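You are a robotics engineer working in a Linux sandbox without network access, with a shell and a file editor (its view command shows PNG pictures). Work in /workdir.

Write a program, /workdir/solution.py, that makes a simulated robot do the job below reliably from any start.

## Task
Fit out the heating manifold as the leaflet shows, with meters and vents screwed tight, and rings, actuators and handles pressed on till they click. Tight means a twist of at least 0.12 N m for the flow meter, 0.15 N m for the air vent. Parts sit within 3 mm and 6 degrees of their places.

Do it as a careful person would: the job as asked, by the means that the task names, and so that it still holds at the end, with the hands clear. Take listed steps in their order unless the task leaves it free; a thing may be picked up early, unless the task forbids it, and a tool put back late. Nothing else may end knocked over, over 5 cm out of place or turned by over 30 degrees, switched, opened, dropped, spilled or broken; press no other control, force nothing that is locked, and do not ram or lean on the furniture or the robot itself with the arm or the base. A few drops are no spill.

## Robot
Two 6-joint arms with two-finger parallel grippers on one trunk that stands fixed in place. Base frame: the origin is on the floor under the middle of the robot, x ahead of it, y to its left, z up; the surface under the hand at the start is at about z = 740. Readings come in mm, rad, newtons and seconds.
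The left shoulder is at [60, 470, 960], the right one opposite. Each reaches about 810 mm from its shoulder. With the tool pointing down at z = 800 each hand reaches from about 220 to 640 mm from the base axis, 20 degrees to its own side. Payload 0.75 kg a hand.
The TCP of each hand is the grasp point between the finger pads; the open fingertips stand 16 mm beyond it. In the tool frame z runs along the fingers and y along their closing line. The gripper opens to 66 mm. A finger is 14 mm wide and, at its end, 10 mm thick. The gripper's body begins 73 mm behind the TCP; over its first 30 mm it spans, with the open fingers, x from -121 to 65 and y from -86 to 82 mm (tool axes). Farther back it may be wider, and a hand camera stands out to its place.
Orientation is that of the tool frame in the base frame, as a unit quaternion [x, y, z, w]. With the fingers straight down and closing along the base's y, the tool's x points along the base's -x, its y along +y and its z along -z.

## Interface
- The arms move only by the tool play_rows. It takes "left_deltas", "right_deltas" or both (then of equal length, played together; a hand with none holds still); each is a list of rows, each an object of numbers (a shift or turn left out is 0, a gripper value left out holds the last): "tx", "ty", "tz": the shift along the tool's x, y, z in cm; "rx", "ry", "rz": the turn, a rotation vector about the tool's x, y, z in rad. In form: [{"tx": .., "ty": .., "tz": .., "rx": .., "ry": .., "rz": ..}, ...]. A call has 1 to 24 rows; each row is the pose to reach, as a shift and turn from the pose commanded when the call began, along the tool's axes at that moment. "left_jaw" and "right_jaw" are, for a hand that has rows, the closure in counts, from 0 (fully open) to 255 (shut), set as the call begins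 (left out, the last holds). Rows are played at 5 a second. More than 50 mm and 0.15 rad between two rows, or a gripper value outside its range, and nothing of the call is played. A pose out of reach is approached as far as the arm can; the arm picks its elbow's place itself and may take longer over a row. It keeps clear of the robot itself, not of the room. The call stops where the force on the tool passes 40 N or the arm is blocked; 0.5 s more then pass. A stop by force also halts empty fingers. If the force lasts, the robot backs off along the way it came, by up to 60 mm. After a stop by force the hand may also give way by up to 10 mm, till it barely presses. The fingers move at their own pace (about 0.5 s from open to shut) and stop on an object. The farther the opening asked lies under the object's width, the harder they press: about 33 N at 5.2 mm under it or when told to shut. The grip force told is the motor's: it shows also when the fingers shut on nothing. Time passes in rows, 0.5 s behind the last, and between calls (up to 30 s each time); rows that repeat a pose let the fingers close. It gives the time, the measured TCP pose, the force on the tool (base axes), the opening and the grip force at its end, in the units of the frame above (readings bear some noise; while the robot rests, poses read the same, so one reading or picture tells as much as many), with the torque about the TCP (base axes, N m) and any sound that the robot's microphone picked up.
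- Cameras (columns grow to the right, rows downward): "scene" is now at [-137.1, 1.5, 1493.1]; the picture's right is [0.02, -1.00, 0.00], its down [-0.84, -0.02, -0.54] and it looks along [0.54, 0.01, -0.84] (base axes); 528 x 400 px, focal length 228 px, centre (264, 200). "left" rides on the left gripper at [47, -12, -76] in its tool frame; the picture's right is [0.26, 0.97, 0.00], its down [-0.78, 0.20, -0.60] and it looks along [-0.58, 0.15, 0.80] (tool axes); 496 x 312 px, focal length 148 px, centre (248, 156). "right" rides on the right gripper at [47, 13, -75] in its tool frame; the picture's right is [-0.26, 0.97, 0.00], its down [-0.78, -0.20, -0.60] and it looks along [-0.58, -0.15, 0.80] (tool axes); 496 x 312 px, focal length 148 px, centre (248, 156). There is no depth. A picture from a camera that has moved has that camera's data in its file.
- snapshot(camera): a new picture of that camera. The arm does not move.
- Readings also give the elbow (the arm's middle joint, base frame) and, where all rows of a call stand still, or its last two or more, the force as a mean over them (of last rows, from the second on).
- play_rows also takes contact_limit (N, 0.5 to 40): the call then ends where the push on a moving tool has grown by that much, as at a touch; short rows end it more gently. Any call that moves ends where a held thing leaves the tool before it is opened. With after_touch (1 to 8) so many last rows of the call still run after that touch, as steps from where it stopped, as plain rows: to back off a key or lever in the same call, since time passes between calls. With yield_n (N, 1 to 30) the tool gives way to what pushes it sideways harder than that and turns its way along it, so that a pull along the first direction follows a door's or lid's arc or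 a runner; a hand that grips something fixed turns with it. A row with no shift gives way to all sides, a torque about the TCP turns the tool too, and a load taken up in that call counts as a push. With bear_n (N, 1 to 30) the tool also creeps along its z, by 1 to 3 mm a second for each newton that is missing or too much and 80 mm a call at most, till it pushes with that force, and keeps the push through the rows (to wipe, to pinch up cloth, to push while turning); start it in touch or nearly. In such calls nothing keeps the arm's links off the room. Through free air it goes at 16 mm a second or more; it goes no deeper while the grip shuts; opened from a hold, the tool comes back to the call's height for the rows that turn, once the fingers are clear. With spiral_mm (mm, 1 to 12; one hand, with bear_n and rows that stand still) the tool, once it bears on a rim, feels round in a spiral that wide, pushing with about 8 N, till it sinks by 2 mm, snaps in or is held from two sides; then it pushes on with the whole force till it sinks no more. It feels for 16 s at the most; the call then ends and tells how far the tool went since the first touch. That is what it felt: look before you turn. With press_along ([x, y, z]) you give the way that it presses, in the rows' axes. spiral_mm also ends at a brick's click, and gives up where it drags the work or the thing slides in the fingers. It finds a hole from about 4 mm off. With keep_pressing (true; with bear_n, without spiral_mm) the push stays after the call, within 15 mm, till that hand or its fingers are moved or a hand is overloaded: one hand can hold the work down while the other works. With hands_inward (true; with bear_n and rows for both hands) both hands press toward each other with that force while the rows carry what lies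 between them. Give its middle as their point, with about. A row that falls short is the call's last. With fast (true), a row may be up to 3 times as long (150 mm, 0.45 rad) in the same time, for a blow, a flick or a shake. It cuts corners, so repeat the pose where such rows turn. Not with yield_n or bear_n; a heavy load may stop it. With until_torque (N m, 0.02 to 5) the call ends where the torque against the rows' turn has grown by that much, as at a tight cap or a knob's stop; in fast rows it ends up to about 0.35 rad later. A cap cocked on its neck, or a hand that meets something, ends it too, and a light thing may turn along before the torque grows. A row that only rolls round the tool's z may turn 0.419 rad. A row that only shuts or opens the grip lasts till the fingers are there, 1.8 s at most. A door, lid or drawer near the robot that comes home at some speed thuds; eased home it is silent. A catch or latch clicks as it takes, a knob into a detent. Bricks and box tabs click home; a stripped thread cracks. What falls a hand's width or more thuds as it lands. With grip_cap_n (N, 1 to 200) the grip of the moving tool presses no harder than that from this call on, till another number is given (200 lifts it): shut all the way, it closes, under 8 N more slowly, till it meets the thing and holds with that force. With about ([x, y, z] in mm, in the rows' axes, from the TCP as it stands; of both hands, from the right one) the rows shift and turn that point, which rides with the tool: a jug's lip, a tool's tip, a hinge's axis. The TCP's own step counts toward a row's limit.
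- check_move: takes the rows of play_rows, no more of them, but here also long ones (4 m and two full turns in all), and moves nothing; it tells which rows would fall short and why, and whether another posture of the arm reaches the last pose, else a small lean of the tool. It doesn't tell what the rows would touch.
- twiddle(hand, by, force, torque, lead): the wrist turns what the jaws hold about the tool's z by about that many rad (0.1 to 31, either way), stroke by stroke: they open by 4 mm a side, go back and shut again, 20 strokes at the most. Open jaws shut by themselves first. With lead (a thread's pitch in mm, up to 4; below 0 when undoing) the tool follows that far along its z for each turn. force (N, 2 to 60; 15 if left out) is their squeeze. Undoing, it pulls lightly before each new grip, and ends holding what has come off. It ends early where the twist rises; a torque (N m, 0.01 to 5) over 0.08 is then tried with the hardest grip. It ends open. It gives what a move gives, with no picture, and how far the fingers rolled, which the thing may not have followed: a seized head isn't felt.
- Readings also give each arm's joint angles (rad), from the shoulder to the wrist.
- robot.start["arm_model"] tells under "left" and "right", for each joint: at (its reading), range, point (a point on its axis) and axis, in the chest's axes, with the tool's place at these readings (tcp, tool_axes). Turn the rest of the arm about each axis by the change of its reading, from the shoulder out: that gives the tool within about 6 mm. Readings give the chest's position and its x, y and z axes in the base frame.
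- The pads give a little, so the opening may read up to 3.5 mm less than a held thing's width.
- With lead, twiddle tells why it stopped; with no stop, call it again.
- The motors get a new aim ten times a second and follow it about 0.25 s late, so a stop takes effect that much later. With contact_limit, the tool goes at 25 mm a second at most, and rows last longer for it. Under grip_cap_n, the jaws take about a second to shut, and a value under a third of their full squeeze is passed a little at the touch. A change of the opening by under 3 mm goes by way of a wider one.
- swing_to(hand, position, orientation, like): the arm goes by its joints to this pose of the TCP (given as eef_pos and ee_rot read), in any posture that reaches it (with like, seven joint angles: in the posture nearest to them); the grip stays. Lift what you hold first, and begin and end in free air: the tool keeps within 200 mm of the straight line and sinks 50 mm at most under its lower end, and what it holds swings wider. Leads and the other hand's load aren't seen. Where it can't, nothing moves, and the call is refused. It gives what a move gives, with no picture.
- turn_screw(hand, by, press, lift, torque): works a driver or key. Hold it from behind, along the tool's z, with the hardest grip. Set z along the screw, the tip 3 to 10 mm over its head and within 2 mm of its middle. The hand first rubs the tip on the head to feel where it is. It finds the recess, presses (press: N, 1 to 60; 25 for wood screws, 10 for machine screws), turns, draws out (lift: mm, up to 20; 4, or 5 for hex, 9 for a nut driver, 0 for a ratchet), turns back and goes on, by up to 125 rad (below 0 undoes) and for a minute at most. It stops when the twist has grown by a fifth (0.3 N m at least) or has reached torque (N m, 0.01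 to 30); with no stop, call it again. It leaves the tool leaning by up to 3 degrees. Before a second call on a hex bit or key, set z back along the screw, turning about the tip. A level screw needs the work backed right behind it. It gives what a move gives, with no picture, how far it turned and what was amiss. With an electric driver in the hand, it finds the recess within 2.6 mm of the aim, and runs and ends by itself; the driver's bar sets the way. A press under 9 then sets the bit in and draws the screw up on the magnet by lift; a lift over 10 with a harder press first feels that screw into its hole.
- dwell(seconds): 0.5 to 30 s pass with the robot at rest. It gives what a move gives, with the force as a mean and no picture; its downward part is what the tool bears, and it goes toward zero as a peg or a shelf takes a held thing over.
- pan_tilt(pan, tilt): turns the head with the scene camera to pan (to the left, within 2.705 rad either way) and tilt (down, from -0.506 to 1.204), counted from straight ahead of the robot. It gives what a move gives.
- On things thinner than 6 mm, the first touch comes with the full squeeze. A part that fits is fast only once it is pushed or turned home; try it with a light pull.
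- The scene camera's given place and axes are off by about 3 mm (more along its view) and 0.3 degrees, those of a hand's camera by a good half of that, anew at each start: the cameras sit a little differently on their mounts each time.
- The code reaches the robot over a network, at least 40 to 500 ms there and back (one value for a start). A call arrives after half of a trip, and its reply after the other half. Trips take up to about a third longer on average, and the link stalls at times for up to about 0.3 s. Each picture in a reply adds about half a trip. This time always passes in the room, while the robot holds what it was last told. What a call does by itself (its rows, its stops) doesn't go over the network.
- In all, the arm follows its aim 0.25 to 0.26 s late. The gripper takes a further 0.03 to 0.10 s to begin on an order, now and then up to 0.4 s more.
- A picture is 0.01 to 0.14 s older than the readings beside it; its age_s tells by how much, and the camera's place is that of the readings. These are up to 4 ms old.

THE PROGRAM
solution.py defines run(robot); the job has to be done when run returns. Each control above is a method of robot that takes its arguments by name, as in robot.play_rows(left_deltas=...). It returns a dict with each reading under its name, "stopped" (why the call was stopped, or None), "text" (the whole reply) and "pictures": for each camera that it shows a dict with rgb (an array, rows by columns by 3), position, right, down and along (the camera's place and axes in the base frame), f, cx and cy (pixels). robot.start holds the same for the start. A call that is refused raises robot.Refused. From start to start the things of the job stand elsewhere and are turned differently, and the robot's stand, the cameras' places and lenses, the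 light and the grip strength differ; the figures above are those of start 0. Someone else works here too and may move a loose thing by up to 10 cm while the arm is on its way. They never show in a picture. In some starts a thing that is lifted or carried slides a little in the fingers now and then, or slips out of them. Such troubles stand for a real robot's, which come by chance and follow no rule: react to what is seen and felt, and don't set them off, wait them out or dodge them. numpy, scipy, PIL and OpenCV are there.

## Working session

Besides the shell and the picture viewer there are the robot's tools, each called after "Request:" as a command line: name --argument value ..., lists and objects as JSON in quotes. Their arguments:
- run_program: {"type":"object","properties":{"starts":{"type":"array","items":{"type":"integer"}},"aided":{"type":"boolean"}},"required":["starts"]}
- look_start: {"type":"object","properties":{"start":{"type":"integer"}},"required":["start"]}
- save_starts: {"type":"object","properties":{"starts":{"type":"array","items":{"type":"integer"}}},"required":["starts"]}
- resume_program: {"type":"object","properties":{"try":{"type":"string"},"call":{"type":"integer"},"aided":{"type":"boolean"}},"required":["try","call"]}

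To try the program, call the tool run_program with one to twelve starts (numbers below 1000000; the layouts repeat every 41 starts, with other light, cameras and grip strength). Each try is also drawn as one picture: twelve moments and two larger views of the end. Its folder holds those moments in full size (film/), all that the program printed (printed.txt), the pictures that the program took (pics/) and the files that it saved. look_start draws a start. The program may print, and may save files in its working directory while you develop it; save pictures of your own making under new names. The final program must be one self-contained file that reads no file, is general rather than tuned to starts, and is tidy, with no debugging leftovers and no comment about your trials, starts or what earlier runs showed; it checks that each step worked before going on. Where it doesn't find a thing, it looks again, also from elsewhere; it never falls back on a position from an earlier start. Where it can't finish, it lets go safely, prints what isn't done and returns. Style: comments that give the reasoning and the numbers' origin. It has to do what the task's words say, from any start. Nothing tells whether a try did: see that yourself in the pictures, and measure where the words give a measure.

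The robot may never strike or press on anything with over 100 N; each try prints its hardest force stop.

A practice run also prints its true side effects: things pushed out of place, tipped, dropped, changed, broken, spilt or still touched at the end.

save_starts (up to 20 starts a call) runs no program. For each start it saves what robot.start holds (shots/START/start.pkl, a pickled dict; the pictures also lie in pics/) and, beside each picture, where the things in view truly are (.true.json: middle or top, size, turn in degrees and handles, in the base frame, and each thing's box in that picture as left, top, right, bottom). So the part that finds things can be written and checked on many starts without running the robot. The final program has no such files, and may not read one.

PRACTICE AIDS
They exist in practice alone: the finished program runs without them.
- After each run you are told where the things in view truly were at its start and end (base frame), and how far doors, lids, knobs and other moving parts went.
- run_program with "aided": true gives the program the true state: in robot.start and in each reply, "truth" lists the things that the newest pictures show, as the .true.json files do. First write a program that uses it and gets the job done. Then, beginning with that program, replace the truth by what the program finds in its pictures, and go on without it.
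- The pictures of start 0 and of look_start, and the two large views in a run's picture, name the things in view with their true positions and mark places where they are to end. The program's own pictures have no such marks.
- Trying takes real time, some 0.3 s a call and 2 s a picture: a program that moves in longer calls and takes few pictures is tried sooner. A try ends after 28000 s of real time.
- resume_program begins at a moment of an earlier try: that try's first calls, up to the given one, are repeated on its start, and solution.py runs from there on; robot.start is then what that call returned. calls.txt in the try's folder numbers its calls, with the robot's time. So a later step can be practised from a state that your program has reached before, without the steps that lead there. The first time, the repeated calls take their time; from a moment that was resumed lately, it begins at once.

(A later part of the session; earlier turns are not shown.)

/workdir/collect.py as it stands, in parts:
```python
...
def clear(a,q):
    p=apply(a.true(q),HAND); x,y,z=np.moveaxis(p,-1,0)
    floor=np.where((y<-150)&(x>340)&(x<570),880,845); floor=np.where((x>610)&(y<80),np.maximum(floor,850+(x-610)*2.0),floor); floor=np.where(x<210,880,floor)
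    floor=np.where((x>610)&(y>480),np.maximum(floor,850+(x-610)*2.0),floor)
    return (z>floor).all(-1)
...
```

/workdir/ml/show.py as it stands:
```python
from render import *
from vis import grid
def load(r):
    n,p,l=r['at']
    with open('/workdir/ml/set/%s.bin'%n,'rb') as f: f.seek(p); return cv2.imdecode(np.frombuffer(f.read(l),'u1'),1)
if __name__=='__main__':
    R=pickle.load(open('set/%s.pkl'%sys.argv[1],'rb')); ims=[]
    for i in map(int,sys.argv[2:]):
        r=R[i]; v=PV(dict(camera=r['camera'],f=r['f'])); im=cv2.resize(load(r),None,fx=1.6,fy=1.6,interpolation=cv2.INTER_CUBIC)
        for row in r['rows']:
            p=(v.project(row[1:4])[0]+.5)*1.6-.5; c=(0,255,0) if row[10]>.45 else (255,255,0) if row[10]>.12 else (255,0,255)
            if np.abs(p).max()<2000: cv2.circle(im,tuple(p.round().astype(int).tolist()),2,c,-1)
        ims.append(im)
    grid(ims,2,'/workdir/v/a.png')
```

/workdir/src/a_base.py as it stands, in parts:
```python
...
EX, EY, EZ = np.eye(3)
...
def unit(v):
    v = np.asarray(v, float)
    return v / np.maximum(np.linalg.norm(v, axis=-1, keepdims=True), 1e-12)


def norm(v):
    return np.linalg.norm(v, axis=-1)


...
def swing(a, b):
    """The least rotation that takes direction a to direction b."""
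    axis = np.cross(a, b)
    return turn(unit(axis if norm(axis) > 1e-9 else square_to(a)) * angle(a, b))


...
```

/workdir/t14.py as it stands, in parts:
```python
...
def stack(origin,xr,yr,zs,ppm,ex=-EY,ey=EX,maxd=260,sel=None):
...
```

View /workdir/v/a.png

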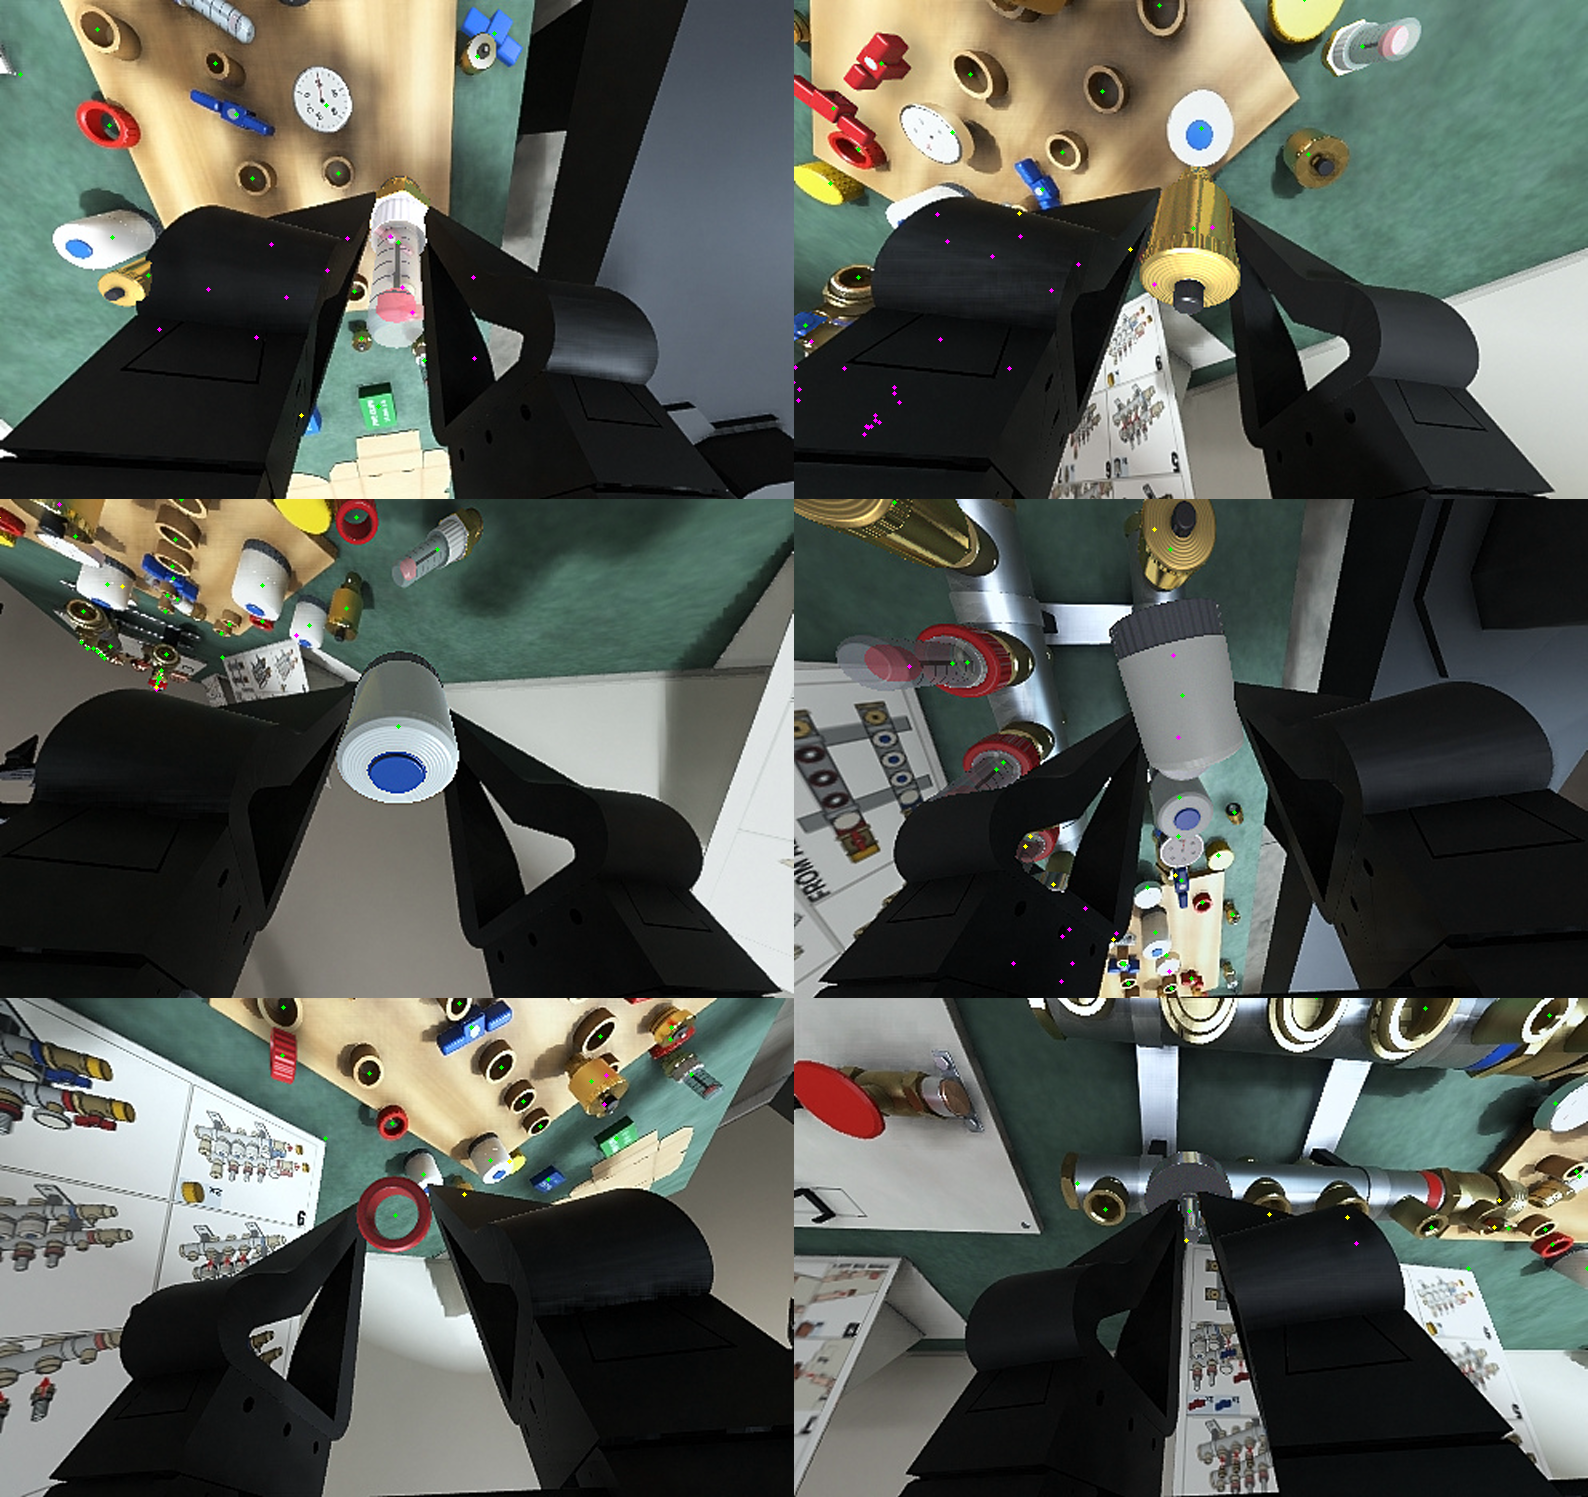

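```bash
cd /workdir/ml; cat > net.py <<'E'
import numpy as np
from numpy.lib.stride_tricks import as_strided
F32=np.float32; NC=17; NO=14
STAGES=((4,32,48,2),(2,64,64,6)); HID=128
def init(rng):
    P=[]; c=3
    for f,w,h,n in STAGES:
        P.append(rng.normal(0,1/np.sqrt(c*f*f),(c*f*f,w))); c=w
        for _ in range(n): P+=[rng.normal(0,np.sqrt(1.5/(9*w)),(9*w,h)),np.zeros(h),rng.normal(0,.3/np.sqrt(h),(h,w))]
    b=np.zeros((NC,NO)); b[:,0]=-5
    return [p.astype(F32) for p in P+[rng.normal(0,np.sqrt(1/c),(c,HID)),np.zeros(HID),np.zeros((HID,NC*NO)),b.ravel()]]
def s2d(x,f): n,h,w,c=x.shape; return x.reshape(n,h//f,f,w//f,f*c).transpose(0,1,3,2,4).reshape(n,h//f,w//f,f*f*c)
def d2s(x,f): n,h,w,c=x.shape; return x.reshape(n,h,w,f,c//f).transpose(0,1,3,2,4).reshape(n,h*f,w*f,c//f//f)
def cols(x):
    n,h,w,c=x.shape; p=np.zeros((n,h+2,w+2,c),F32); p[:,1:-1,1:-1]=x; s=p.strides
    return as_strided(p,(n,h,w,3,3*c),(s[0],s[1],s[2],s[1],4)).reshape(n*h*w,9*c)
def forward(P,x,keep=None):
    i=0
    for f,w,h,n in STAGES:
        x=s2d(x,f); sh=x.shape[:3]; x=x.reshape(-1,x.shape[3])
        if keep is not None: keep.append((x,sh))
        x=x@P[i]; i+=1
        for _ in range(n):
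            a=cols(x.reshape(*sh,w))@P[i]; a+=P[i+1]; np.maximum(a,0,out=a)
            if keep is not None: keep.append((x,a))
            x=x+a@P[i+2]; i+=3
        x=x.reshape(*sh,w)
    x=x.reshape(-1,w); a=np.maximum(x@P[i]+P[i+1],0)
    if keep is not None: keep.append((x,a,sh))
    return (a@P[i+2]+P[i+3]).reshape(*sh,NC,NO)
def backward(P,keep,g,G):
    x,a,sh=keep.pop(); g=g.reshape(-1,NC*NO); i=len(P)-4; G[i+2]+=a.T@g; G[i+3]+=g.sum(0); d=g@P[i+2].T; d*=a>0; G[i]+=x.T@d; G[i+1]+=d.sum(0); g=d@P[i].T
    for f,w,h,n in STAGES[::-1]:
        for _ in range(n):
            x,a=keep.pop(); i-=3; G[i+2]+=a.T@g; d=g@P[i+2].T; d*=a>0; G[i+1]+=d.sum(0); c=cols(d.reshape(*sh,h))
            G[i]+=(x.T@c).reshape(w,9,h)[:,::-1].transpose(1,0,2).reshape(9*w,h); g+=c@P[i].reshape(9,w,h)[::-1].transpose(0,2,1).reshape(9*h,w)
        x,sh=keep.pop(); i-=1; G[i]+=x.T@g
        if i: g=d2s((g@P[i].T).reshape(*sh,-1),f); sh=g.shape[:3]; g=g.reshape(-1,g.shape[3])
E
cat > train.py <<'E'
import os; os.environ['OMP_NUM_THREADS']=os.environ['OPENBLAS_NUM_THREADS']='1'
from show import *
from e_net import Chart
import net,glob,multiprocessing as mp
from net import NC,NO
cv2.setNumThreads(1)
CW=np.array([1.2,1,1.3,.8,1.2,1.3,1.3,1.3,1.2,.45,.9,1.1,1.1,.5,.12,.15,.5])
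_g={}
def chart_image(rgb,cam,f,axes,dist,n):
    if n not in _g: a=np.arange(n,dtype=F32)-F32((n-1)/2); u,v=np.meshgrid(a,a); _g[n]=np.stack([u.ravel(),v.ravel(),np.ones(n*n,F32),(u*u+v*v).ravel()])
    M=cam[:3,:3].T@axes; M=np.c_[M[:,:2]/dist,M[:,2],-M[:,2]/(4*dist*dist)].astype(F32); r=M@_g[n]; z=F32(f)/np.maximum(r[2],F32(.05))
    return cv2.remap(rgb,(r[0]*z+F32(247.5)).reshape(n,n),(r[1]*z+F32(155.5)).reshape(n,n),cv2.INTER_LINEAR)
def colour(im,rng):
    if rng.random()<.15: im=cv2.GaussianBlur(im,(0,0),rng.uniform(.5,1.2))
    lut=np.clip((np.arange(256,dtype=F32)[:,None]/255)**F32(np.exp(rng.normal(0,.12)))*np.exp(rng.normal(0,.13)+rng.normal(0,.035,3)).astype(F32),0,1)*4-1.8
    x=cv2.LUT(im,lut.reshape(256,1,3).astype(F32))
    if rng.random()<.5: s=np.exp(rng.normal(0,.15)); x=cv2.transform(x,(s*np.eye(3)+(1-s)/3).astype(F32))
    return x
def crop(r,rgb,rng,n,aug=True):
    rows=r['rows']; cam=r['camera']; eye=cam[:3,3]; d=rows[:,1:4]-eye; rg=norm(d); d=d/rg[:,None]; k=rows[:,0].astype(int); vis=rows[:,10]
    w=CW[k]*(vis>.4)*(rg<480)*np.where(rg>330,.3,1)*np.where(rg<125,2.5,1)*np.where((rows[:,11]==1)&(k<9),1.5,1)*np.where(rows[:,11]>1.5,rows[:,11],1)
    if rng.random()<.12 or w.sum()==0:
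        z=unit(np.r_[(rng.uniform([0,0],[496,312])-[247.5,155.5])/r['f'],1])@cam[:3,:3].T; dist=np.clip((eye[2]-rng.uniform(750,850))/max(-z[2],.3),70,480); jit=0
    else:
        i=rng.choice(len(w),p=w/w.sum()); z=d[i]; wide=rng.random()<.4 or n>96; dist=rg[i]*np.exp(rng.uniform(-.42,.42) if wide else rng.normal(0,.07)); jit=(n*.3 if wide else 10)
    x=unit(np.cross(z,rng.normal(size=3))); y=np.cross(z,x); z=unit(z+(x*rng.uniform(-1,1)+y*rng.uniform(-1,1))*jit/dist); x=unit(x-z*(x@z)); axes=np.c_[x,np.cross(z,x)*rng.choice([-1,1]),z]
    im=chart_image(rgb,cam,r['f'],axes,dist,n); x=colour(im,rng) if aug else im.astype(F32)*F32(4/255)-F32(1.8)
    l=d@axes; p=l[:,:2]/np.maximum(1+l[:,2:],1e-3); px=2*dist*p+(n-1)/2; sc=dist*(1+(p*p).sum(1))/rg; m=n//8
    T=np.zeros((m,m,NC),F32); W=np.ones((m,m,NC),F32); regs=[]; cx=np.arange(m)*8+3.5; b=eye+z*dist-r['board']
    if not(-520<b[1]<330): W[...,16]=0
    if b[1]>420: W[...,15]=0
    use=np.flatnonzero((np.abs(px-(n-1)/2)<n/2+12).all(1)&(vis>.06)&(sc>.4)&(sc<2.1)); pos=[]
    for i in use:
        dx,dy=px[i,0]-cx,px[i,1]-cx; dd=np.hypot(dx[None],dy[:,None]); edge=n/2-np.abs(px[i]-(n-1)/2).max(); good=vis[i]>.4 and .62<sc[i]<1.6 and rg[i]<520 and edge>3
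        W[...,k[i]][dd<(11 if good else 16)]=0
        if good: pos.append((i,dx,dy,dd,edge))
    for i,dx,dy,dd,edge in pos:
        T[...,k[i]][dd<6.5]=1; W[...,k[i]][dd<6.5]=1; iy,ix=np.nonzero(dd<10.5); t=np.full((len(ix),NO),np.nan,F32); t[:,1]=dx[ix]/8; t[:,2]=dy[iy]/8; t[:,3]=np.log(sc[i])*5
        def local(a): a=a@axes; return a-(l[i]+EZ)*(a@(l[i]+EZ))/(1+l[i,2])+2*EZ*(a@l[i])
        if rows[i,4]==rows[i,4]: t[:,5:8]=local(rows[i,4:7])
        if rows[i,7]==rows[i,7]: a=local(rows[i,7:10]); t[:,8:14]=np.r_[a*a,1.414*a*a[[1,2,0]]]
        ww=np.where(dd[iy,ix]<6.5,1,.35); regs.append((iy,ix,k[i],t,ww/ww.sum()*min(rows[i,11],1)*(.3 if k[i] in(14,15) else 1)*np.clip(edge/24,.2,1)*min(vis[i]+.2,1),rows[i,11]!=F32(1.001)))
    return x,T,W,regs
LW=np.array([0,8,8,5,0,14,14,14,8,8,8,8,8,8],F32)*.2
def loss(out,batch,S):
    g=np.zeros_like(out); T=np.stack([b[1] for b in batch]); W=np.stack([b[2] for b in batch]); z=out[...,0]; p=1/(1+np.exp(-np.clip(z,-25,25))); e=p-T
    g[...,0]=W*e*np.where(T>0,1.,np.abs(e)*.9+.1)*1.0; S['heat']+=float((W*e*e).sum()); S['n']+=len(batch)
    R=[(np.full(len(r[0]),j),r[0],r[1],np.full(len(r[0]),r[2]),r[3],r[4],np.full(len(r[0]),r[5])) for j,b in enumerate(batch) for r in b[3]]
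    if R:
        j,iy,ix,k,t,w,real=(np.concatenate(c) for c in zip(*R)); o=out[j,iy,ix,k]; e=np.nan_to_num(o-t); err=np.hypot(e[:,1],e[:,2])*8; gr=np.zeros_like(e)
        for sl,delta in((slice(1,3),.04),(slice(3,4),.04),(slice(5,8),.015),(slice(8,14),.025)): gr[:,sl]=e[:,sl]/np.sqrt((e[:,sl]**2).sum(1,keepdims=True)+delta**2)
        gr*=LW; gr[:,4]=np.clip(o[:,4]-np.log(err+.2),-1,1)*.3; np.add.at(g,(j,iy,ix,k),gr*w[:,None].astype(F32))
        for tag,m in(('R',real&(k<9)),('S',~real),('M',(k>8)&(k<14))):
            S[tag+'w']+=w[m].sum(); S[tag+'off']+=(w*err)[m].sum(); S[tag+'sc']+=(w*np.abs(e[:,3])*20)[m].sum(); S[tag+'ax']+=(w*(norm(e[:,5:8])+(k==1)*norm(e[:,8:])/1.414)*57)[m].sum()
    return g
def stream(R,pw,rng,n,per):
    buf=[]
    while True:
        for i in rng.choice(len(R),512,p=pw):
            rgb=load(R[i]); buf+=[crop(R[i],rgb,rng,n) for _ in range(per)]
            while len(buf)>(300 if n==96 else 30): j=rng.integers(len(buf)); buf[j],buf[-1]=buf[-1],buf[j]; yield buf.pop()
def ns(G):
    X=G/(np.linalg.norm(G)+1e-9); t=X.shape[0]>X.shape[1]; X=X.T if t else X
    for _ in range(5): A=X@X.T; X=3.4445*X+(-4.775*A+2.0315*A@A)@X
    return X.T if t else X
def views(buf,shapes):
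    a=np.frombuffer(buf,F32); o=np.cumsum([0]+[int(np.prod(s)) for s in shapes]); return [a[o[i]:o[i+1]].reshape(s) for i,s in enumerate(shapes)]
def fmt(S): return 'heat %.3f '%(S['heat']/S['n'])+' '.join('%s off %.2f sc %.2f ax %.2f |'%(t,*(S[t+k]/max(S[t+'w'],1e-9) for k in('off','sc','ax'))) for t in 'RSM')
def worker(me,A,shapes,pb,gb,bar,R,pw,val):
    from collections import defaultdict
    rng=np.random.default_rng([me,int(time.time())]); P=views(pb,shapes); GG=[views(g,shapes) for g in gb]; G=GG[me]; M=[np.zeros_like(p) for p in P]; V=[np.zeros_like(p) for p in P]
    small,big=stream(R,pw,rng,96,5),stream(R,pw,rng,160,1); S=defaultdict(float); t0=time.time(); mats=[i for i,p in enumerate(P) if p.ndim==2]; mine=[i for i in range(len(P)) if (i//3)%2==me]
    for step in range(1,A.steps+1):
        for g in G: g[...]=0
        for src,cnt in [(small,4)]*(A.batch//4)+[(big,1)]*(A.batch//12):
            b=[next(src) for _ in range(cnt)]; keep=[]; out=net.forward(P,np.stack([c[0] for c in b]),keep); net.backward(P,keep,loss(out,b,S),G)
        bar.wait(); lr=A.lr*min(step/150,1,(1-step/(A.steps+1))/.75+.005)
        for i in mine:
            g=GG[0][i]+GG[1][i]
            if P[i].ndim==2 and i!=len(P)-2: M[i]*=F32(.95); M[i]+=g; P[i]*=F32(1-lr*A.wd); P[i]-=F32(lr*.2*np.sqrt(max(g.shape)))*ns(g+F32(.95)*M[i])
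            else: M[i]+=F32(.1)*(g-M[i]); V[i]+=F32(.01)*(g*g-V[i]); P[i]-=F32(lr*(.4 if P[i].ndim==2 else 1))*M[i]/(np.sqrt(V[i]/F32(1-.99**step))+F32(1e-3))
        bar.wait()
        if me==0 and (step%A.every==0 or step==A.steps):
            Sv=defaultdict(float)
            for j in range(0,len(val),4): loss(net.forward(P,np.stack([c[0] for c in val[j:j+4]])),val[j:j+4],Sv)
            print(step,int(time.time()-t0),fmt(S),' VAL',fmt(Sv),flush=True); S.clear(); pickle.dump([p.copy() for p in P],open(A.out,'wb'))
if __name__=='__main__':
    import argparse; ap=argparse.ArgumentParser(); ap.add_argument('out'); ap.add_argument('--init'); ap.add_argument('--steps',type=int,default=2000); ap.add_argument('--lr',type=float,default=2e-3); ap.add_argument('--wd',type=float,default=.03); ap.add_argument('--batch',type=int,default=12); ap.add_argument('--every',type=int,default=500); ap.add_argument('--val',default='S116,S117'); ap.add_argument('--runw',type=float,default=1.); A=ap.parse_args()
    R,Rv=[],[]
    for f in sorted(glob.glob('set/*.pkl')): (Rv if f[4:-4] in A.val.split(',') else R).extend(pickle.load(open(f,'rb')))
    pw=np.array([A.runw if r['at'][0][0]=='R' else 1. for r in R]); pw/=pw.sum(); rng=np.random.default_rng(0); val=[crop(r,load(r),rng,96,False) for r in [Rv[i] for i in rng.integers(len(Rv),size=600)]]
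    P0=pickle.load(open(A.init,'rb')) if A.init else net.init(rng); shapes=[p.shape for p in P0]; n=sum(p.size for p in P0); print(len(R),'pictures',n,'weights',flush=True)
    ctx=mp.get_context('fork'); pb=ctx.RawArray('f',n); gb=[ctx.RawArray('f',n) for _ in range(2)]
    for p,q in zip(views(pb,shapes),P0): p[...]=q
    bar=ctx.Barrier(2); p=ctx.Process(target=worker,args=(1,A,shapes,pb,gb,bar,R,pw,val),daemon=True); p.start(); worker(0,A,shapes,pb,gb,bar,R,pw,val)
E
python - <<'E'
import numpy as np,net
rng=np.random.default_rng(0); P=net.init(rng); P[-2][:]=rng.normal(0,.1,P[-2].shape); x=rng.normal(size=(2,16,24,3)).astype('f'); k=[]; o=net.forward(P,x,k); g=rng.normal(size=o.shape).astype('f'); G=[0*p for p in P]; net.backward(P,k,g.copy(),G)
for i in (0,1,2,3,7,8,10,len(P)-4,len(P)-2):
    d=rng.normal(size=P[i].shape).astype('f')*1e-4; Q=list(P); Q[i]=P[i]+d; a=(net.forward(Q,x).astype('d')*g).sum(); Q[i]=P[i]-d; b=(net.forward(Q,x).astype('d')*g).sum(); print(i,(a-b)/2,(G[i]*d).sum())
from a_base import * if False else None
E
python - <<'E'
import sys; sys.path[:0]=['/workdir/src','/workdir/ml']
import numpy as np,net
from a_base import *
rng=np.random.default_rng(0); P=net.init(rng); P[-2][:]=rng.normal(0,.1,P[-2].shape); x=rng.normal(size=(2,16,24,3)).astype('f'); k=[]; o=net.forward(P,x,k); g=rng.normal(size=o.shape).astype('f'); G=[0*p for p in P]; net.backward(P,k,g.copy(),G)
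for i in (0,1,2,3,7,8,10,len(P)-4,len(P)-2):
    d=rng.normal(size=P[i].shape).astype('f')*1e-4; Q=list(P); Q[i]=P[i]+d; a=(net.forward(Q,x).astype('d')*g).sum(); Q[i]=P[i]-d; b=(net.forward(Q,x).astype('d')*g).sum(); print(i,(a-b)/2,(G[i]*d).sum())
l=unit([.3,.2,1]); a=unit([1,2,-.5]); print(a@swing(EZ,l), a-(l+EZ)*(a@(l+EZ))/(1+l[2])+2*EZ*(a@l))
E
sleep 100; cat g1.log g2.log
```

```text
0 -0.07639851099790462 -0.07622192
1 0.006553107218152832 0.0065563167
2 -0.0018329401188736938 -0.0018334338
3 -0.032237648203320646 -0.032151446
7 0.05688378209671896 0.056623287
8 -0.02830720046502222 -0.028438877
10 -0.0023883331020329024 -0.0024481844
26 0.027066300437056157 0.027063183
28 -0.11578415092117211 -0.115775004
[0.45622794 0.88606633 0.08211285] [0.45622794 0.88606633 0.08211285]
101 34.037877321243286
102 32.629765033721924
103 31.781137704849243
104 34.63917112350464
109 32.75265908241272
110 33.20530939102173
111 32.834044456481934
112 34.63835644721985  File "<stdin>", line 5
    from a_base import * if False else None
                         ^^
SyntaxError: invalid syntax
```

```bash
cd /workdir/ml; while pgrep -f gen.py >/dev/null; do sleep 3; done; cat g1.log g2.log | wc -l; (nohup python train.py w1.pkl --steps 14000 --every 500 > t1.log 2>&1 &); sleep 130; cat t1.log; free -m
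```

```text
17
8576 pictures 325710 weights
500 54 heat 3.926 R off 4.59 sc 13.39 ax 31.45 | S off 4.80 sc 13.47 ax 45.50 | M off 5.20 sc 15.21 ax 0.00 |  VAL heat 2.376 R off 3.73 sc 11.16 ax 24.15 | S off 3.87 sc 11.43 ax 41.65 | M off 4.26 sc 14.77 ax 0.00 |
1000 110 heat 2.780 R off 3.68 sc 11.10 ax 25.96 | S off 3.75 sc 11.38 ax 39.05 | M off 4.33 sc 13.81 ax 0.00 |  VAL heat 2.094 R off 3.34 sc 9.69 ax 20.88 | S off 3.57 sc 9.39 ax 38.47 | M off 3.83 sc 13.04 ax 0.00 |
               total        used        free      shared  buff/cache   available
Mem:            3987         670        2529          17        1026        3316
Swap:              0           0           0
```

Request:
run_program --starts '[118,119,120,121,122,123,124,125]' --aided true

```text
start 118: the program ran to its end; ended at 391 s after 408 calls; force stops 0; side effects: none; picture: runs/020_start118/film.png
truly, at the start (base frame, mm): valve insert middle [464.0, 13.0, 769.0], turned 76.0 degrees; valve insert middle [371.0, 211.0, 769.0], turned 175.0 degrees; valve insert middle [306.0, 243.0, 755.0], turned -1.0 degrees; dial thermometer middle [396.0, 132.0, 771.0], turned -157.0 degrees; inlet cap middle [382.0, 22.0, 764.0], turned 136.0 degrees; dial thermometer middle [486.0, 173.0, 771.0], turned -178.0 degrees; inlet cap middle [467.0, 232.0, 765.0], turned -4.0 degrees; flow meter middle [305.0, 306.0, 776.0], turned 26.0 degrees; lock ring middle [466.0, 94.0, 760.0], turned -106.0 degrees; valve actuator middle [568.0, 219.0, 780.0], turned -78.0 degrees; flow meter middle [611.0, 267.0, 776.0], turned 177.0 degrees; lock ring middle [527.0, 281.0, 746.0], turned 135.0 degrees; valve actuator middle [648.0, 157.0, 766.0], turned 76.0 degrees; flow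 meter middle [561.0, -7.0, 790.0], turned -99.0 degrees; lock ring middle [357.0, -70.0, 760.0], turned 64.0 degrees; valve actuator middle [457.0, -61.0, 780.0], turned 96.0 degrees
truly, at the end (base frame, mm): brown site box front wall middle [321.0, 730.0, 741.0], turned to 0.0 degrees (shut 90.0, open 0.0); brown site box middle [404.0, 730.0, 741.0], turned -90.0 degrees; brown site box left front ear middle [323.0, 848.0, 741.0], turned to -0.0 degrees (shut 90.0, open 0.0); brown site box back wall middle [487.0, 730.0, 741.0], turned to -0.0 degrees (shut 90.0, open 0.0); brown site box left outer wall middle [404.0, 853.0, 741.0], turned to 0.0 degrees (shut 90.0, open 0.0); brown site box left wall top middle [404.0, 882.0, 741.0], turned to 0.0 degrees (shut 90.0, open 0.0); brown site box left back ear middle [485.0, 848.0, 741.0], turned to 0.0 degrees (shut 90.0, open 0.0); brown site box lid middle [569.0, 730.0, 741.0], turned to -0.0 degrees (shut 90.0, open 0.0); brown site box left inner wall middle [404.0, 911.0, 741.0], turned to 0.0 degrees (shut 90.0, open 0.0)
truly, parts that move: brown site box right inner wall turns from 90 (shut) to 0 (open) degrees: 0 at the start, 0 to 0 on the way, 0 at the end; brown site box right wall top turns from 90 (shut) to 0 (open) degrees: 0 at the start, 0 to 0 on the way, 0 at the end; brown site box right outer wall turns from 90 (shut) to 0 (open) degrees: 0 at the start, 0 to 0 on the way, 0 at the end; brown site box right back ear turns from 90 (shut) to 0 (open) degrees: 0 at the start, 0 to 0 on the way, 0 at the end; brown site box right front ear turns from 90 (shut) to 0 (open) degrees: -0 at the start, -0 to -0 on the way, -0 at the end; brown site box right lid wing turns from 90 (shut) to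 0 (open) degrees: 0 at the start, 0 to 0 on the way, 0 at the end; brown site box lid turns from 90 (shut) to 0 (open) degrees: -0 at the start, -0 to -0 on the way, -0 at the end; brown site box back wall turns from 90 (shut) to 0 (open) degrees: -0 at the start, -0 to -0 on the way, -0 at the end

start 119: the program ran to its end; ended at 486 s after 408 calls; force stops 0; side effects: none; picture: runs/020_start119/film.png
truly, at the start (base frame, mm): valve insert middle [347.0, 170.0, 769.0], turned 16.0 degrees; valve insert middle [386.0, 93.0, 769.0], turned 12.0 degrees; valve insert middle [510.0, 29.0, 769.0], turned -131.0 degrees; dial thermometer middle [332.0, 229.0, 771.0], turned -72.0 degrees; inlet cap middle [448.0, 147.0, 764.0], turned 14.0 degrees; dial thermometer middle [543.0, 232.0, 771.0], turned 110.0 degrees; inlet cap middle [539.0, -58.0, 750.0], turned -48.0 degrees; flow meter middle [464.0, 7.0, 790.0], turned -130.0 degrees; lock ring middle [309.0, 103.0, 754.0], turned -113.0 degrees; valve actuator middle [580.0, 157.0, 780.0], turned 177.0 degrees; flow meter middle [418.0, 193.0, 764.0], turned 102.0 degrees; lock ring middle [476.0, 373.0, 746.0], turned 24.0 degrees; valve actuator middle [629.0, 240.0, 766.0], turned 62.0 degrees; flow meter middle [288.0, 151.0, 776.0], turned -179.0 degrees; lock ring middle [356.0, -10.0, 760.0], turned -68.0 degrees; valve actuator middle [547.0, 354.0, 766.0], turned -59.0 degrees
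truly, at the end (base frame, mm): brown site box front wall middle [321.0, 780.0, 741.0], turned to 0.0 degrees (shut 90.0, open 0.0); brown site box middle [404.0, 780.0, 741.0], turned -90.0 degrees; brown site box back wall middle [487.0, 780.0, 741.0], turned to -0.0 degrees (shut 90.0, open 0.0); brown site box left front ear middle [322.0, 898.0, 741.0], turned to -0.0 degrees (shut 90.0, open 0.0); brown site box left outer wall middle [404.0, 903.0, 741.0], turned to 0.0 degrees (shut 90.0, open 0.0)
truly, parts that move: brown site box right inner wall turns from 90 (shut) to 0 (open) degrees: 0 at the start, 0 to 0 on the way, 0 at the end; brown site box right wall top turns from 90 (shut) to 0 (open) degrees: 0 at the start, 0 to 0 on the way, 0 at the end; brown site box right outer wall turns from 90 (shut) to 0 (open) degrees: 0 at the start, 0 to 0 on the way, 0 at the end; brown site box right back ear turns from 90 (shut) to 0 (open) degrees: 0 at the start, 0 to 0 on the way, 0 at the end; brown site box right front ear turns from 90 (shut) to 0 (open) degrees: -0 at the start, -0 to -0 on the way, -0 at the end; brown site box right lid wing turns from 90 (shut) to 0 (open) degrees: 0 at the start, 0 to 0 on the way, 0 at the end; brown site box lid turns from 90 (shut) to 0 (open) degrees: -0 at the start, -0 to -0 on the way, -0 at the end; brown site box front wall turns from 90 (shut) to 0 (open) degrees: 0 at the start, 0 to 0 on the way, 0 at the end

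start 120: the program ran to its end; ended at 362 s after 398 calls; force stops 0; side effects: none; picture: runs/020_start120/film.png
truly, at the start (base frame, mm): valve insert middle [352.0, 217.0, 755.0], turned 89.0 degrees; valve insert middle [608.0, 309.0, 755.0], turned -98.0 degrees; valve insert middle [565.0, 19.0, 769.0], turned -143.0 degrees; dial thermometer middle [626.0, -93.0, 757.0], turned 35.0 degrees; inlet cap middle [664.0, 243.0, 750.0], turned 142.0 degrees; dial thermometer middle [484.0, -19.0, 771.0], turned -79.0 degrees; inlet cap middle [628.0, -7.0, 764.0], turned 168.0 degrees; flow meter middle [425.0, -40.0, 790.0], turned -69.0 degrees; lock ring middle [452.0, 73.0, 760.0], turned -91.0 degrees; valve actuator middle [604.0, 227.0, 780.0], turned -90.0 degrees; flow meter middle [489.0, 329.0, 776.0], turned 144.0 degrees; lock ring middle [398.0, 119.0, 760.0], turned -165.0 degrees; valve actuator middle [604.0, 155.0, 780.0], turned -90.0 degrees; flow meter middle [376.0, -46.0, 790.0], turned 95.0 degrees; lock ring middle [344.0, 269.0, 746.0], turned -15.0 degrees; valve actuator middle [690.0, 138.0, 766.0], turned 87.0 degrees
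truly, at the end (base frame, mm): brown site box front wall middle [371.0, 730.0, 741.0], turned to 0.0 degrees (shut 90.0, open 0.0); brown site box middle [454.0, 730.0, 741.0], turned -90.0 degrees; brown site box left front ear middle [373.0, 848.0, 741.0], turned to -0.0 degrees (shut 90.0, open 0.0); brown site box back wall middle [537.0, 730.0, 741.0], turned to -0.0 degrees (shut 90.0, open 0.0); brown site box left outer wall middle [454.0, 853.0, 741.0], turned to 0.0 degrees (shut 90.0, open 0.0); brown site box left wall top middle [454.0, 882.0, 741.0], turned to 0.0 degrees (shut 90.0, open 0.0)
truly, parts that move: brown site box right front ear turns from 90 (shut) to 0 (open) degrees: -0 at the start, -0 to -0 on the way, -0 at the end; brown site box right inner wall turns from 90 (shut) to 0 (open) degrees: 0 at the start, 0 to 0 on the way, 0 at the end; brown site box right wall top turns from 90 (shut) to 0 (open) degrees: 0 at the start, 0 to 0 on the way, 0 at the end; brown site box right outer wall turns from 90 (shut) to 0 (open) degrees: 0 at the start, 0 to 0 on the way, 0 at the end; brown site box right back ear turns from 90 (shut) to 0 (open) degrees: 0 at the start, 0 to 0 on the way, 0 at the end; brown site box right lid wing turns from 90 (shut) to 0 (open) degrees: 0 at the start, 0 to 0 on the way, 0 at the end; brown site box tuck flap turns from 90 (shut) to 0 (open) degrees: -0 at the start, -0 to -0 on the way, -0 at the end; brown site box lid turns from 90 (shut) to 0 (open) degrees: -0 at the start, -0 to -0 on the way, -0 at the end

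start 121: the program ran to its end; ended at 408 s after 406 calls; force stops 0; side effects: none; picture: runs/020_start121/film.png
truly, at the start (base frame, mm): valve insert middle [371.0, 182.0, 769.0], turned -34.0 degrees; valve insert middle [349.0, 338.0, 755.0], turned -162.0 degrees; valve insert middle [301.0, 264.0, 755.0], turned -135.0 degrees; dial thermometer middle [452.0, 342.0, 757.0], turned 29.0 degrees; inlet cap middle [446.0, 107.0, 764.0], turned 98.0 degrees; dial thermometer middle [463.0, -59.0, 757.0], turned 90.0 degrees; inlet cap middle [559.0, 145.0, 764.0], turned 87.0 degrees; flow meter middle [537.0, 42.0, 790.0], turned -91.0 degrees; lock ring middle [447.0, 174.0, 760.0], turned 172.0 degrees; valve actuator middle [554.0, 277.0, 780.0], turned -90.0 degrees; flow meter middle [498.0, 38.0, 790.0], turned -91.0 degrees; lock ring middle [377.0, 250.0, 760.0], turned 155.0 degrees; valve actuator middle [415.0, 15.0, 780.0], turned -51.0 degrees; flow meter middle [263.0, 34.0, 749.0], turned -113.0 degrees; lock ring middle [546.0, -42.0, 746.0], turned 43.0 degrees; valve actuator middle [623.0, 272.0, 766.0], turned -150.0 degrees
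truly, at the end (base frame, mm): brown site box front wall middle [321.0, 780.0, 741.0], turned to 0.0 degrees (shut 90.0, open 0.0); brown site box middle [404.0, 780.0, 741.0], turned -90.0 degrees; brown site box back wall middle [487.0, 780.0, 741.0], turned to -0.0 degrees (shut 90.0, open 0.0); brown site box left front ear middle [323.0, 898.0, 741.0], turned to -0.0 degrees (shut 90.0, open 0.0); brown site box left outer wall middle [404.0, 903.0, 741.0], turned to 0.0 degrees (shut 90.0, open 0.0)
truly, parts that move: brown site box right lid wing turns from 90 (shut) to 0 (open) degrees: 0 at the start, 0 to 0 on the way, 0 at the end; brown site box right back ear turns from 90 (shut) to 0 (open) degrees: 0 at the start, 0 to 0 on the way, 0 at the end; brown site box right outer wall turns from 90 (shut) to 0 (open) degrees: 0 at the start, 0 to 0 on the way, 0 at the end; brown site box right inner wall turns from 90 (shut) to 0 (open) degrees: 0 at the start, 0 to 0 on the way, 0 at the end; brown site box right wall top turns from 90 (shut) to 0 (open) degrees: 0 at the start, 0 to 0 on the way, 0 at the end; brown site box right front ear turns from 90 (shut) to 0 (open) degrees: -0 at the start, -0 to -0 on the way, -0 at the end; brown site box front wall turns from 90 (shut) to 0 (open) degrees: 0 at the start, 0 to 0 on the way, 0 at the end; brown site box back wall turns from 90 (shut) to 0 (open) degrees: -0 at the start, -0 to -0 on the way, -0 at the end

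start 122: the program ran to its end; ended at 495 s after 418 calls; force stops 0; side effects: none; picture: runs/020_start122/film.png
truly, at the start (base frame, mm): valve insert middle [463.0, 50.0, 769.0], turned -140.0 degrees; valve insert middle [348.0, 286.0, 752.0], turned 34.0 degrees; valve insert middle [518.0, 306.0, 755.0], turned 88.0 degrees; dial thermometer middle [518.0, -104.0, 757.0], turned 32.0 degrees; inlet cap middle [370.0, 85.0, 764.0], turned 19.0 degrees; dial thermometer middle [316.0, -75.0, 757.0], turned -65.0 degrees; inlet cap middle [571.0, 58.0, 764.0], turned 82.0 degrees; flow meter middle [572.0, 314.0, 776.0], turned -10.0 degrees; lock ring middle [506.0, 76.0, 760.0], turned 3.0 degrees; valve actuator middle [607.0, 233.0, 766.0], turned 175.0 degrees; flow meter middle [300.0, 83.0, 776.0], turned 78.0 degrees; lock ring middle [299.0, 160.0, 746.0], turned -170.0 degrees; valve actuator middle [561.0, 123.0, 780.0], turned -64.0 degrees; flow meter middle [487.0, 230.0, 792.0], turned 159.0 degrees; lock ring middle [377.0, -108.0, 746.0], turned -63.0 degrees; valve actuator middle [445.0, 306.0, 766.0], turned 18.0 degrees
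truly, at the end (base frame, mm): brown site box front wall middle [321.0, 730.0, 741.0], turned to 0.0 degrees (shut 90.0, open 0.0); brown site box middle [404.0, 730.0, 741.0], turned -90.0 degrees; brown site box left front ear middle [323.0, 848.0, 741.0], turned to -0.0 degrees (shut 90.0, open 0.0); brown site box back wall middle [487.0, 730.0, 741.0], turned to -0.0 degrees (shut 90.0, open 0.0); brown site box left outer wall middle [404.0, 853.0, 741.0], turned to 0.0 degrees (shut 90.0, open 0.0); brown site box left wall top middle [404.0, 882.0, 741.0], turned to 0.0 degrees (shut 90.0, open 0.0); brown site box left back ear middle [485.0, 848.0, 741.0], turned to 0.0 degrees (shut 90.0, open 0.0); brown site box lid middle [569.0, 730.0, 741.0], turned to -0.0 degrees (shut 90.0, open 0.0); brown site box left inner wall middle [404.0, 911.0, 741.0], turned to 0.0 degrees (shut 90.0, open 0.0)
truly, parts that move: brown site box right inner wall turns from 90 (shut) to 0 (open) degrees: 0 at the start, 0 to 0 on the way, 0 at the end; brown site box right wall top turns from 90 (shut) to 0 (open) degrees: 0 at the start, 0 to 0 on the way, 0 at the end; brown site box right front ear turns from 90 (shut) to 0 (open) degrees: -0 at the start, -0 to -0 on the way, -0 at the end; brown site box right outer wall turns from 90 (shut) to 0 (open) degrees: 0 at the start, 0 to 0 on the way, 0 at the end; brown site box right back ear turns from 90 (shut) to 0 (open) degrees: 0 at the start, 0 to 0 on the way, 0 at the end; brown site box right lid wing turns from 90 (shut) to 0 (open) degrees: 0 at the start, 0 to 0 on the way, 0 at the end; brown site box front wall turns from 90 (shut) to 0 (open) degrees: 0 at the start, 0 to 0 on the way, 0 at the end;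 brown site box back wall turns from 90 (shut) to 0 (open) degrees: -0 at the start, -0 to -0 on the way, -0 at the end

start 123: the program ran to its end; ended at 434 s after 414 calls; force stops 0; side effects: none; picture: runs/020_start123/film.png
truly, at the start (base frame, mm): valve insert middle [364.0, 105.0, 769.0], turned 51.0 degrees; valve insert middle [621.0, 183.0, 755.0], turned -154.0 degrees; valve insert middle [571.0, 57.0, 769.0], turned -51.0 degrees; dial thermometer middle [500.0, 139.0, 771.0], turned 95.0 degrees; inlet cap middle [296.0, 119.0, 750.0], turned 94.0 degrees; dial thermometer middle [309.0, -33.0, 757.0], turned 104.0 degrees; inlet cap middle [423.0, -175.0, 750.0], turned 18.0 degrees; flow meter middle [359.0, 55.0, 790.0], turned 101.0 degrees; lock ring middle [403.0, 259.0, 746.0], turned -105.0 degrees; valve actuator middle [559.0, 140.0, 780.0], turned 136.0 degrees; flow meter middle [438.0, 90.0, 790.0], turned 116.0 degrees; lock ring middle [336.0, 255.0, 746.0], turned -111.0 degrees; valve actuator middle [501.0, 274.0, 766.0], turned 127.0 degrees; flow meter middle [537.0, -48.0, 790.0], turned -70.0 degrees; lock ring middle [541.0, -151.0, 746.0], turned 156.0 degrees; valve actuator middle [643.0, 130.0, 766.0], turned -13.0 degrees
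truly, at the end (base frame, mm): brown site box front wall middle [321.0, 680.0, 741.0], turned to 0.0 degrees (shut 90.0, open 0.0); brown site box middle [404.0, 680.0, 741.0], turned -90.0 degrees; brown site box left front ear middle [323.0, 798.0, 741.0], turned to -0.0 degrees (shut 90.0, open 0.0); brown site box back wall middle [487.0, 680.0, 741.0], turned to -0.0 degrees (shut 90.0, open 0.0); brown site box left outer wall middle [404.0, 803.0, 741.0], turned to 0.0 degrees (shut 90.0, open 0.0); brown site box left wall top middle [404.0, 832.0, 741.0], turned to 0.0 degrees (shut 90.0, open 0.0); brown site box left inner wall middle [404.0, 861.0, 741.0], turned to 0.0 degrees (shut 90.0, open 0.0); brown site box left back ear middle [485.0, 798.0, 741.0], turned to 0.0 degrees (shut 90.0, open 0.0); brown site box lid middle [569.0, 680.0, 741.0], turned to -0.0 degrees (shut 90.0, open 0.0)
truly, parts that move: brown site box right inner wall turns from 90 (shut) to 0 (open) degrees: 0 at the start, 0 to 0 on the way, 0 at the end; brown site box right outer wall turns from 90 (shut) to 0 (open) degrees: 0 at the start, 0 to 0 on the way, 0 at the end; brown site box right back ear turns from 90 (shut) to 0 (open) degrees: 0 at the start, 0 to 0 on the way, 0 at the end; brown site box right lid wing turns from 90 (shut) to 0 (open) degrees: 0 at the start, 0 to 0 on the way, 0 at the end; brown site box right wall top turns from 90 (shut) to 0 (open) degrees: 0 at the start, 0 to 0 on the way, 0 at the end; brown site box lid turns from 90 (shut) to 0 (open) degrees: -0 at the start, -0 to -0 on the way, -0 at the end; brown site box tuck flap turns from 90 (shut) to 0 (open) degrees: -0 at the start, -0 to -0 on the way, -0 at the end; brown site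 box back wall turns from 90 (shut) to 0 (open) degrees: -0 at the start, -0 to -0 on the way, -0 at the end

start 124: the program ran to its end; ended at 368 s after 400 calls; force stops 0; side effects: none; picture: runs/020_start124/film.png
truly, at the start (base frame, mm): valve insert middle [495.0, 397.0, 751.0], turned -160.0 degrees; valve insert middle [290.0, 72.0, 755.0], turned 28.0 degrees; valve insert middle [475.0, 125.0, 769.0], turned 180.0 degrees; dial thermometer middle [550.0, 53.0, 771.0], turned 118.0 degrees; inlet cap middle [466.0, 257.0, 764.0], turned 164.0 degrees; dial thermometer middle [545.0, 267.0, 771.0], turned 96.0 degrees; inlet cap middle [412.0, -46.0, 750.0], turned -142.0 degrees; flow meter middle [294.0, 154.0, 776.0], turned -77.0 degrees; lock ring middle [352.0, 101.0, 760.0], turned 140.0 degrees; valve actuator middle [614.0, 203.0, 766.0], turned -93.0 degrees; flow meter middle [538.0, 365.0, 776.0], turned 21.0 degrees; lock ring middle [424.0, 379.0, 746.0], turned 2.0 degrees; valve actuator middle [638.0, 308.0, 766.0], turned 69.0 degrees; flow meter middle [414.0, 255.0, 791.0], turned 69.0 degrees; lock ring middle [448.0, 42.0, 760.0], turned -170.0 degrees; valve actuator middle [349.0, 219.0, 780.0], turned 70.0 degrees
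truly, at the end (base frame, mm): brown site box front wall middle [321.0, 780.0, 741.0], turned to 0.0 degrees (shut 90.0, open 0.0); brown site box middle [404.0, 780.0, 741.0], turned -90.0 degrees; brown site box back wall middle [487.0, 780.0, 741.0], turned to -0.0 degrees (shut 90.0, open 0.0); brown site box left front ear middle [323.0, 898.0, 741.0], turned to -0.0 degrees (shut 90.0, open 0.0); brown site box left outer wall middle [404.0, 903.0, 741.0], turned to 0.0 degrees (shut 90.0, open 0.0)
truly, parts that move: brown site box right inner wall turns from 90 (shut) to 0 (open) degrees: 0 at the start, 0 to 0 on the way, 0 at the end; brown site box right back ear turns from 90 (shut) to 0 (open) degrees: 0 at the start, 0 to 0 on the way, 0 at the end; brown site box right lid wing turns from 90 (shut) to 0 (open) degrees: 0 at the start, 0 to 0 on the way, 0 at the end; brown site box right outer wall turns from 90 (shut) to 0 (open) degrees: 0 at the start, 0 to 0 on the way, 0 at the end; brown site box back wall turns from 90 (shut) to 0 (open) degrees: -0 at the start, -0 to -0 on the way, -0 at the end; brown site box right wall top turns from 90 (shut) to 0 (open) degrees: 0 at the start, 0 to 0 on the way, 0 at the end; brown site box right front ear turns from 90 (shut) to 0 (open) degrees: -0 at the start, -0 to -0 on the way, -0 at the end; brown site box front wall turns from 90 (shut) to 0 (open) degrees: 0 at the start, 0 to 0 on the way, 0 at the end

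start 125: the program ran to its end; ended at 464 s after 404 calls; force stops 0; side effects: none; picture: runs/020_start125/film.png
truly, at the start (base frame, mm): valve insert middle [296.0, 245.0, 755.0], turned -9.0 degrees; valve insert middle [631.0, 229.0, 755.0], turned 142.0 degrees; valve insert middle [391.0, 264.0, 769.0], turned 38.0 degrees; dial thermometer middle [625.0, 299.0, 757.0], turned 82.0 degrees; inlet cap middle [435.0, 342.0, 750.0], turned -97.0 degrees; dial thermometer middle [518.0, -48.0, 757.0], turned -87.0 degrees; inlet cap middle [323.0, 12.0, 764.0], turned 7.0 degrees; flow meter middle [462.0, 240.0, 790.0], turned -32.0 degrees; lock ring middle [325.0, 299.0, 760.0], turned -70.0 degrees; valve actuator middle [511.0, 362.0, 766.0], turned 171.0 degrees; flow meter middle [561.0, 304.0, 790.0], turned -152.0 degrees; lock ring middle [344.0, 184.0, 760.0], turned 85.0 degrees; valve actuator middle [439.0, -54.0, 766.0], turned 2.0 degrees; flow meter middle [573.0, -64.0, 776.0], turned -54.0 degrees; lock ring middle [572.0, 217.0, 760.0], turned -7.0 degrees; valve actuator middle [471.0, 122.0, 780.0], turned 25.0 degrees
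truly, at the end (base frame, mm): brown site box front wall middle [321.0, 780.0, 741.0], turned to 0.0 degrees (shut 90.0, open 0.0); brown site box middle [404.0, 780.0, 741.0], turned -90.0 degrees; brown site box back wall middle [487.0, 780.0, 741.0], turned to -0.0 degrees (shut 90.0, open 0.0); brown site box left front ear middle [322.0, 898.0, 741.0], turned to -0.0 degrees (shut 90.0, open 0.0); brown site box left outer wall middle [404.0, 903.0, 741.0], turned to 0.0 degrees (shut 90.0, open 0.0)
truly, parts that move: brown site box right lid wing turns from 90 (shut) to 0 (open) degrees: 0 at the start, 0 to 0 on the way, 0 at the end; brown site box right inner wall turns from 90 (shut) to 0 (open) degrees: 0 at the start, 0 to 0 on the way, 0 at the end; brown site box right back ear turns from 90 (shut) to 0 (open) degrees: 0 at the start, 0 to 0 on the way, 0 at the end; brown site box right outer wall turns from 90 (shut) to 0 (open) degrees: 0 at the start, 0 to 0 on the way, 0 at the end; brown site box right wall top turns from 90 (shut) to 0 (open) degrees: 0 at the start, 0 to 0 on the way, 0 at the end; brown site box right front ear turns from 90 (shut) to 0 (open) degrees: -0 at the start, -0 to -0 on the way, -0 at the end; brown site box front wall turns from 90 (shut) to 0 (open) degrees: 0 at the start, 0 to 0 on the way, 0 at the end; brown site box back wall turns from 90 (shut) to 0 (open) degrees: -0 at the start, -0 to -0 on the way, -0 at the end
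```

```bash
cd /workdir/ml; cut -c1-130 t1.log
```

```text
8576 pictures 325710 weights
500 54 heat 3.926 R off 4.59 sc 13.39 ax 31.45 | S off 4.80 sc 13.47 ax 45.50 | M off 5.20 sc 15.21 ax 0.00 |  VAL heat 2.376 R of
1000 110 heat 2.780 R off 3.68 sc 11.10 ax 25.96 | S off 3.75 sc 11.38 ax 39.05 | M off 4.33 sc 13.81 ax 0.00 |  VAL heat 2.094 R 
1500 167 heat 2.416 R off 3.41 sc 10.38 ax 23.88 | S off 3.54 sc 10.44 ax 37.90 | M off 4.25 sc 13.66 ax 0.00 |  VAL heat 1.773 R 
2000 228 heat 2.203 R off 3.20 sc 9.85 ax 22.66 | S off 3.35 sc 10.00 ax 35.77 | M off 4.06 sc 12.51 ax 0.00 |  VAL heat 1.641 R o
2500 282 heat 2.045 R off 3.12 sc 9.29 ax 21.21 | S off 3.25 sc 9.84 ax 35.58 | M off 3.95 sc 12.64 ax 0.00 |  VAL heat 1.437 R of
3000 335 heat 1.937 R off 3.03 sc 9.02 ax 21.01 | S off 3.22 sc 9.77 ax 34.18 | M off 3.84 sc 12.41 ax 0.00 |  VAL heat 1.564 R of
3500 392 heat 1.893 R off 2.95 sc 8.67 ax 20.11 | S off 3.18 sc 9.58 ax 33.56 | M off 3.87 sc 12.43 ax 0.00 |  VAL heat 1.432 R of
4000 443 heat 1.844 R off 2.91 sc 8.67 ax 19.45 | S off 3.17 sc 9.37 ax 33.70 | M off 3.81 sc 11.78 ax 0.00 |  VAL heat 1.299 R of
4500 499 heat 1.728 R off 2.81 sc 8.20 ax 18.87 | S off 3.06 sc 9.26 ax 33.41 | M off 3.74 sc 11.79 ax 0.00 |  VAL heat 1.311 R of
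5000 554 heat 1.684 R off 2.76 sc 8.27 ax 18.56 | S off 2.98 sc 9.00 ax 32.28 | M off 3.65 sc 11.89 ax 0.00 |  VAL heat 1.232 R of
5500 611 heat 1.629 R off 2.70 sc 7.96 ax 17.71 | S off 2.90 sc 8.95 ax 31.31 | M off 3.66 sc 11.81 ax 0.00 |  VAL heat 1.160 R of
6000 666 heat 1.595 R off 2.63 sc 7.91 ax 17.25 | S off 2.90 sc 8.88 ax 31.04 | M off 3.55 sc 11.27 ax 0.00 |  VAL heat 1.132 R of
6500 724 heat 1.481 R off 2.60 sc 7.85 ax 16.71 | S off 2.80 sc 8.74 ax 30.82 | M off 3.53 sc 11.63 ax 0.00 |  VAL heat 1.094 R of
```

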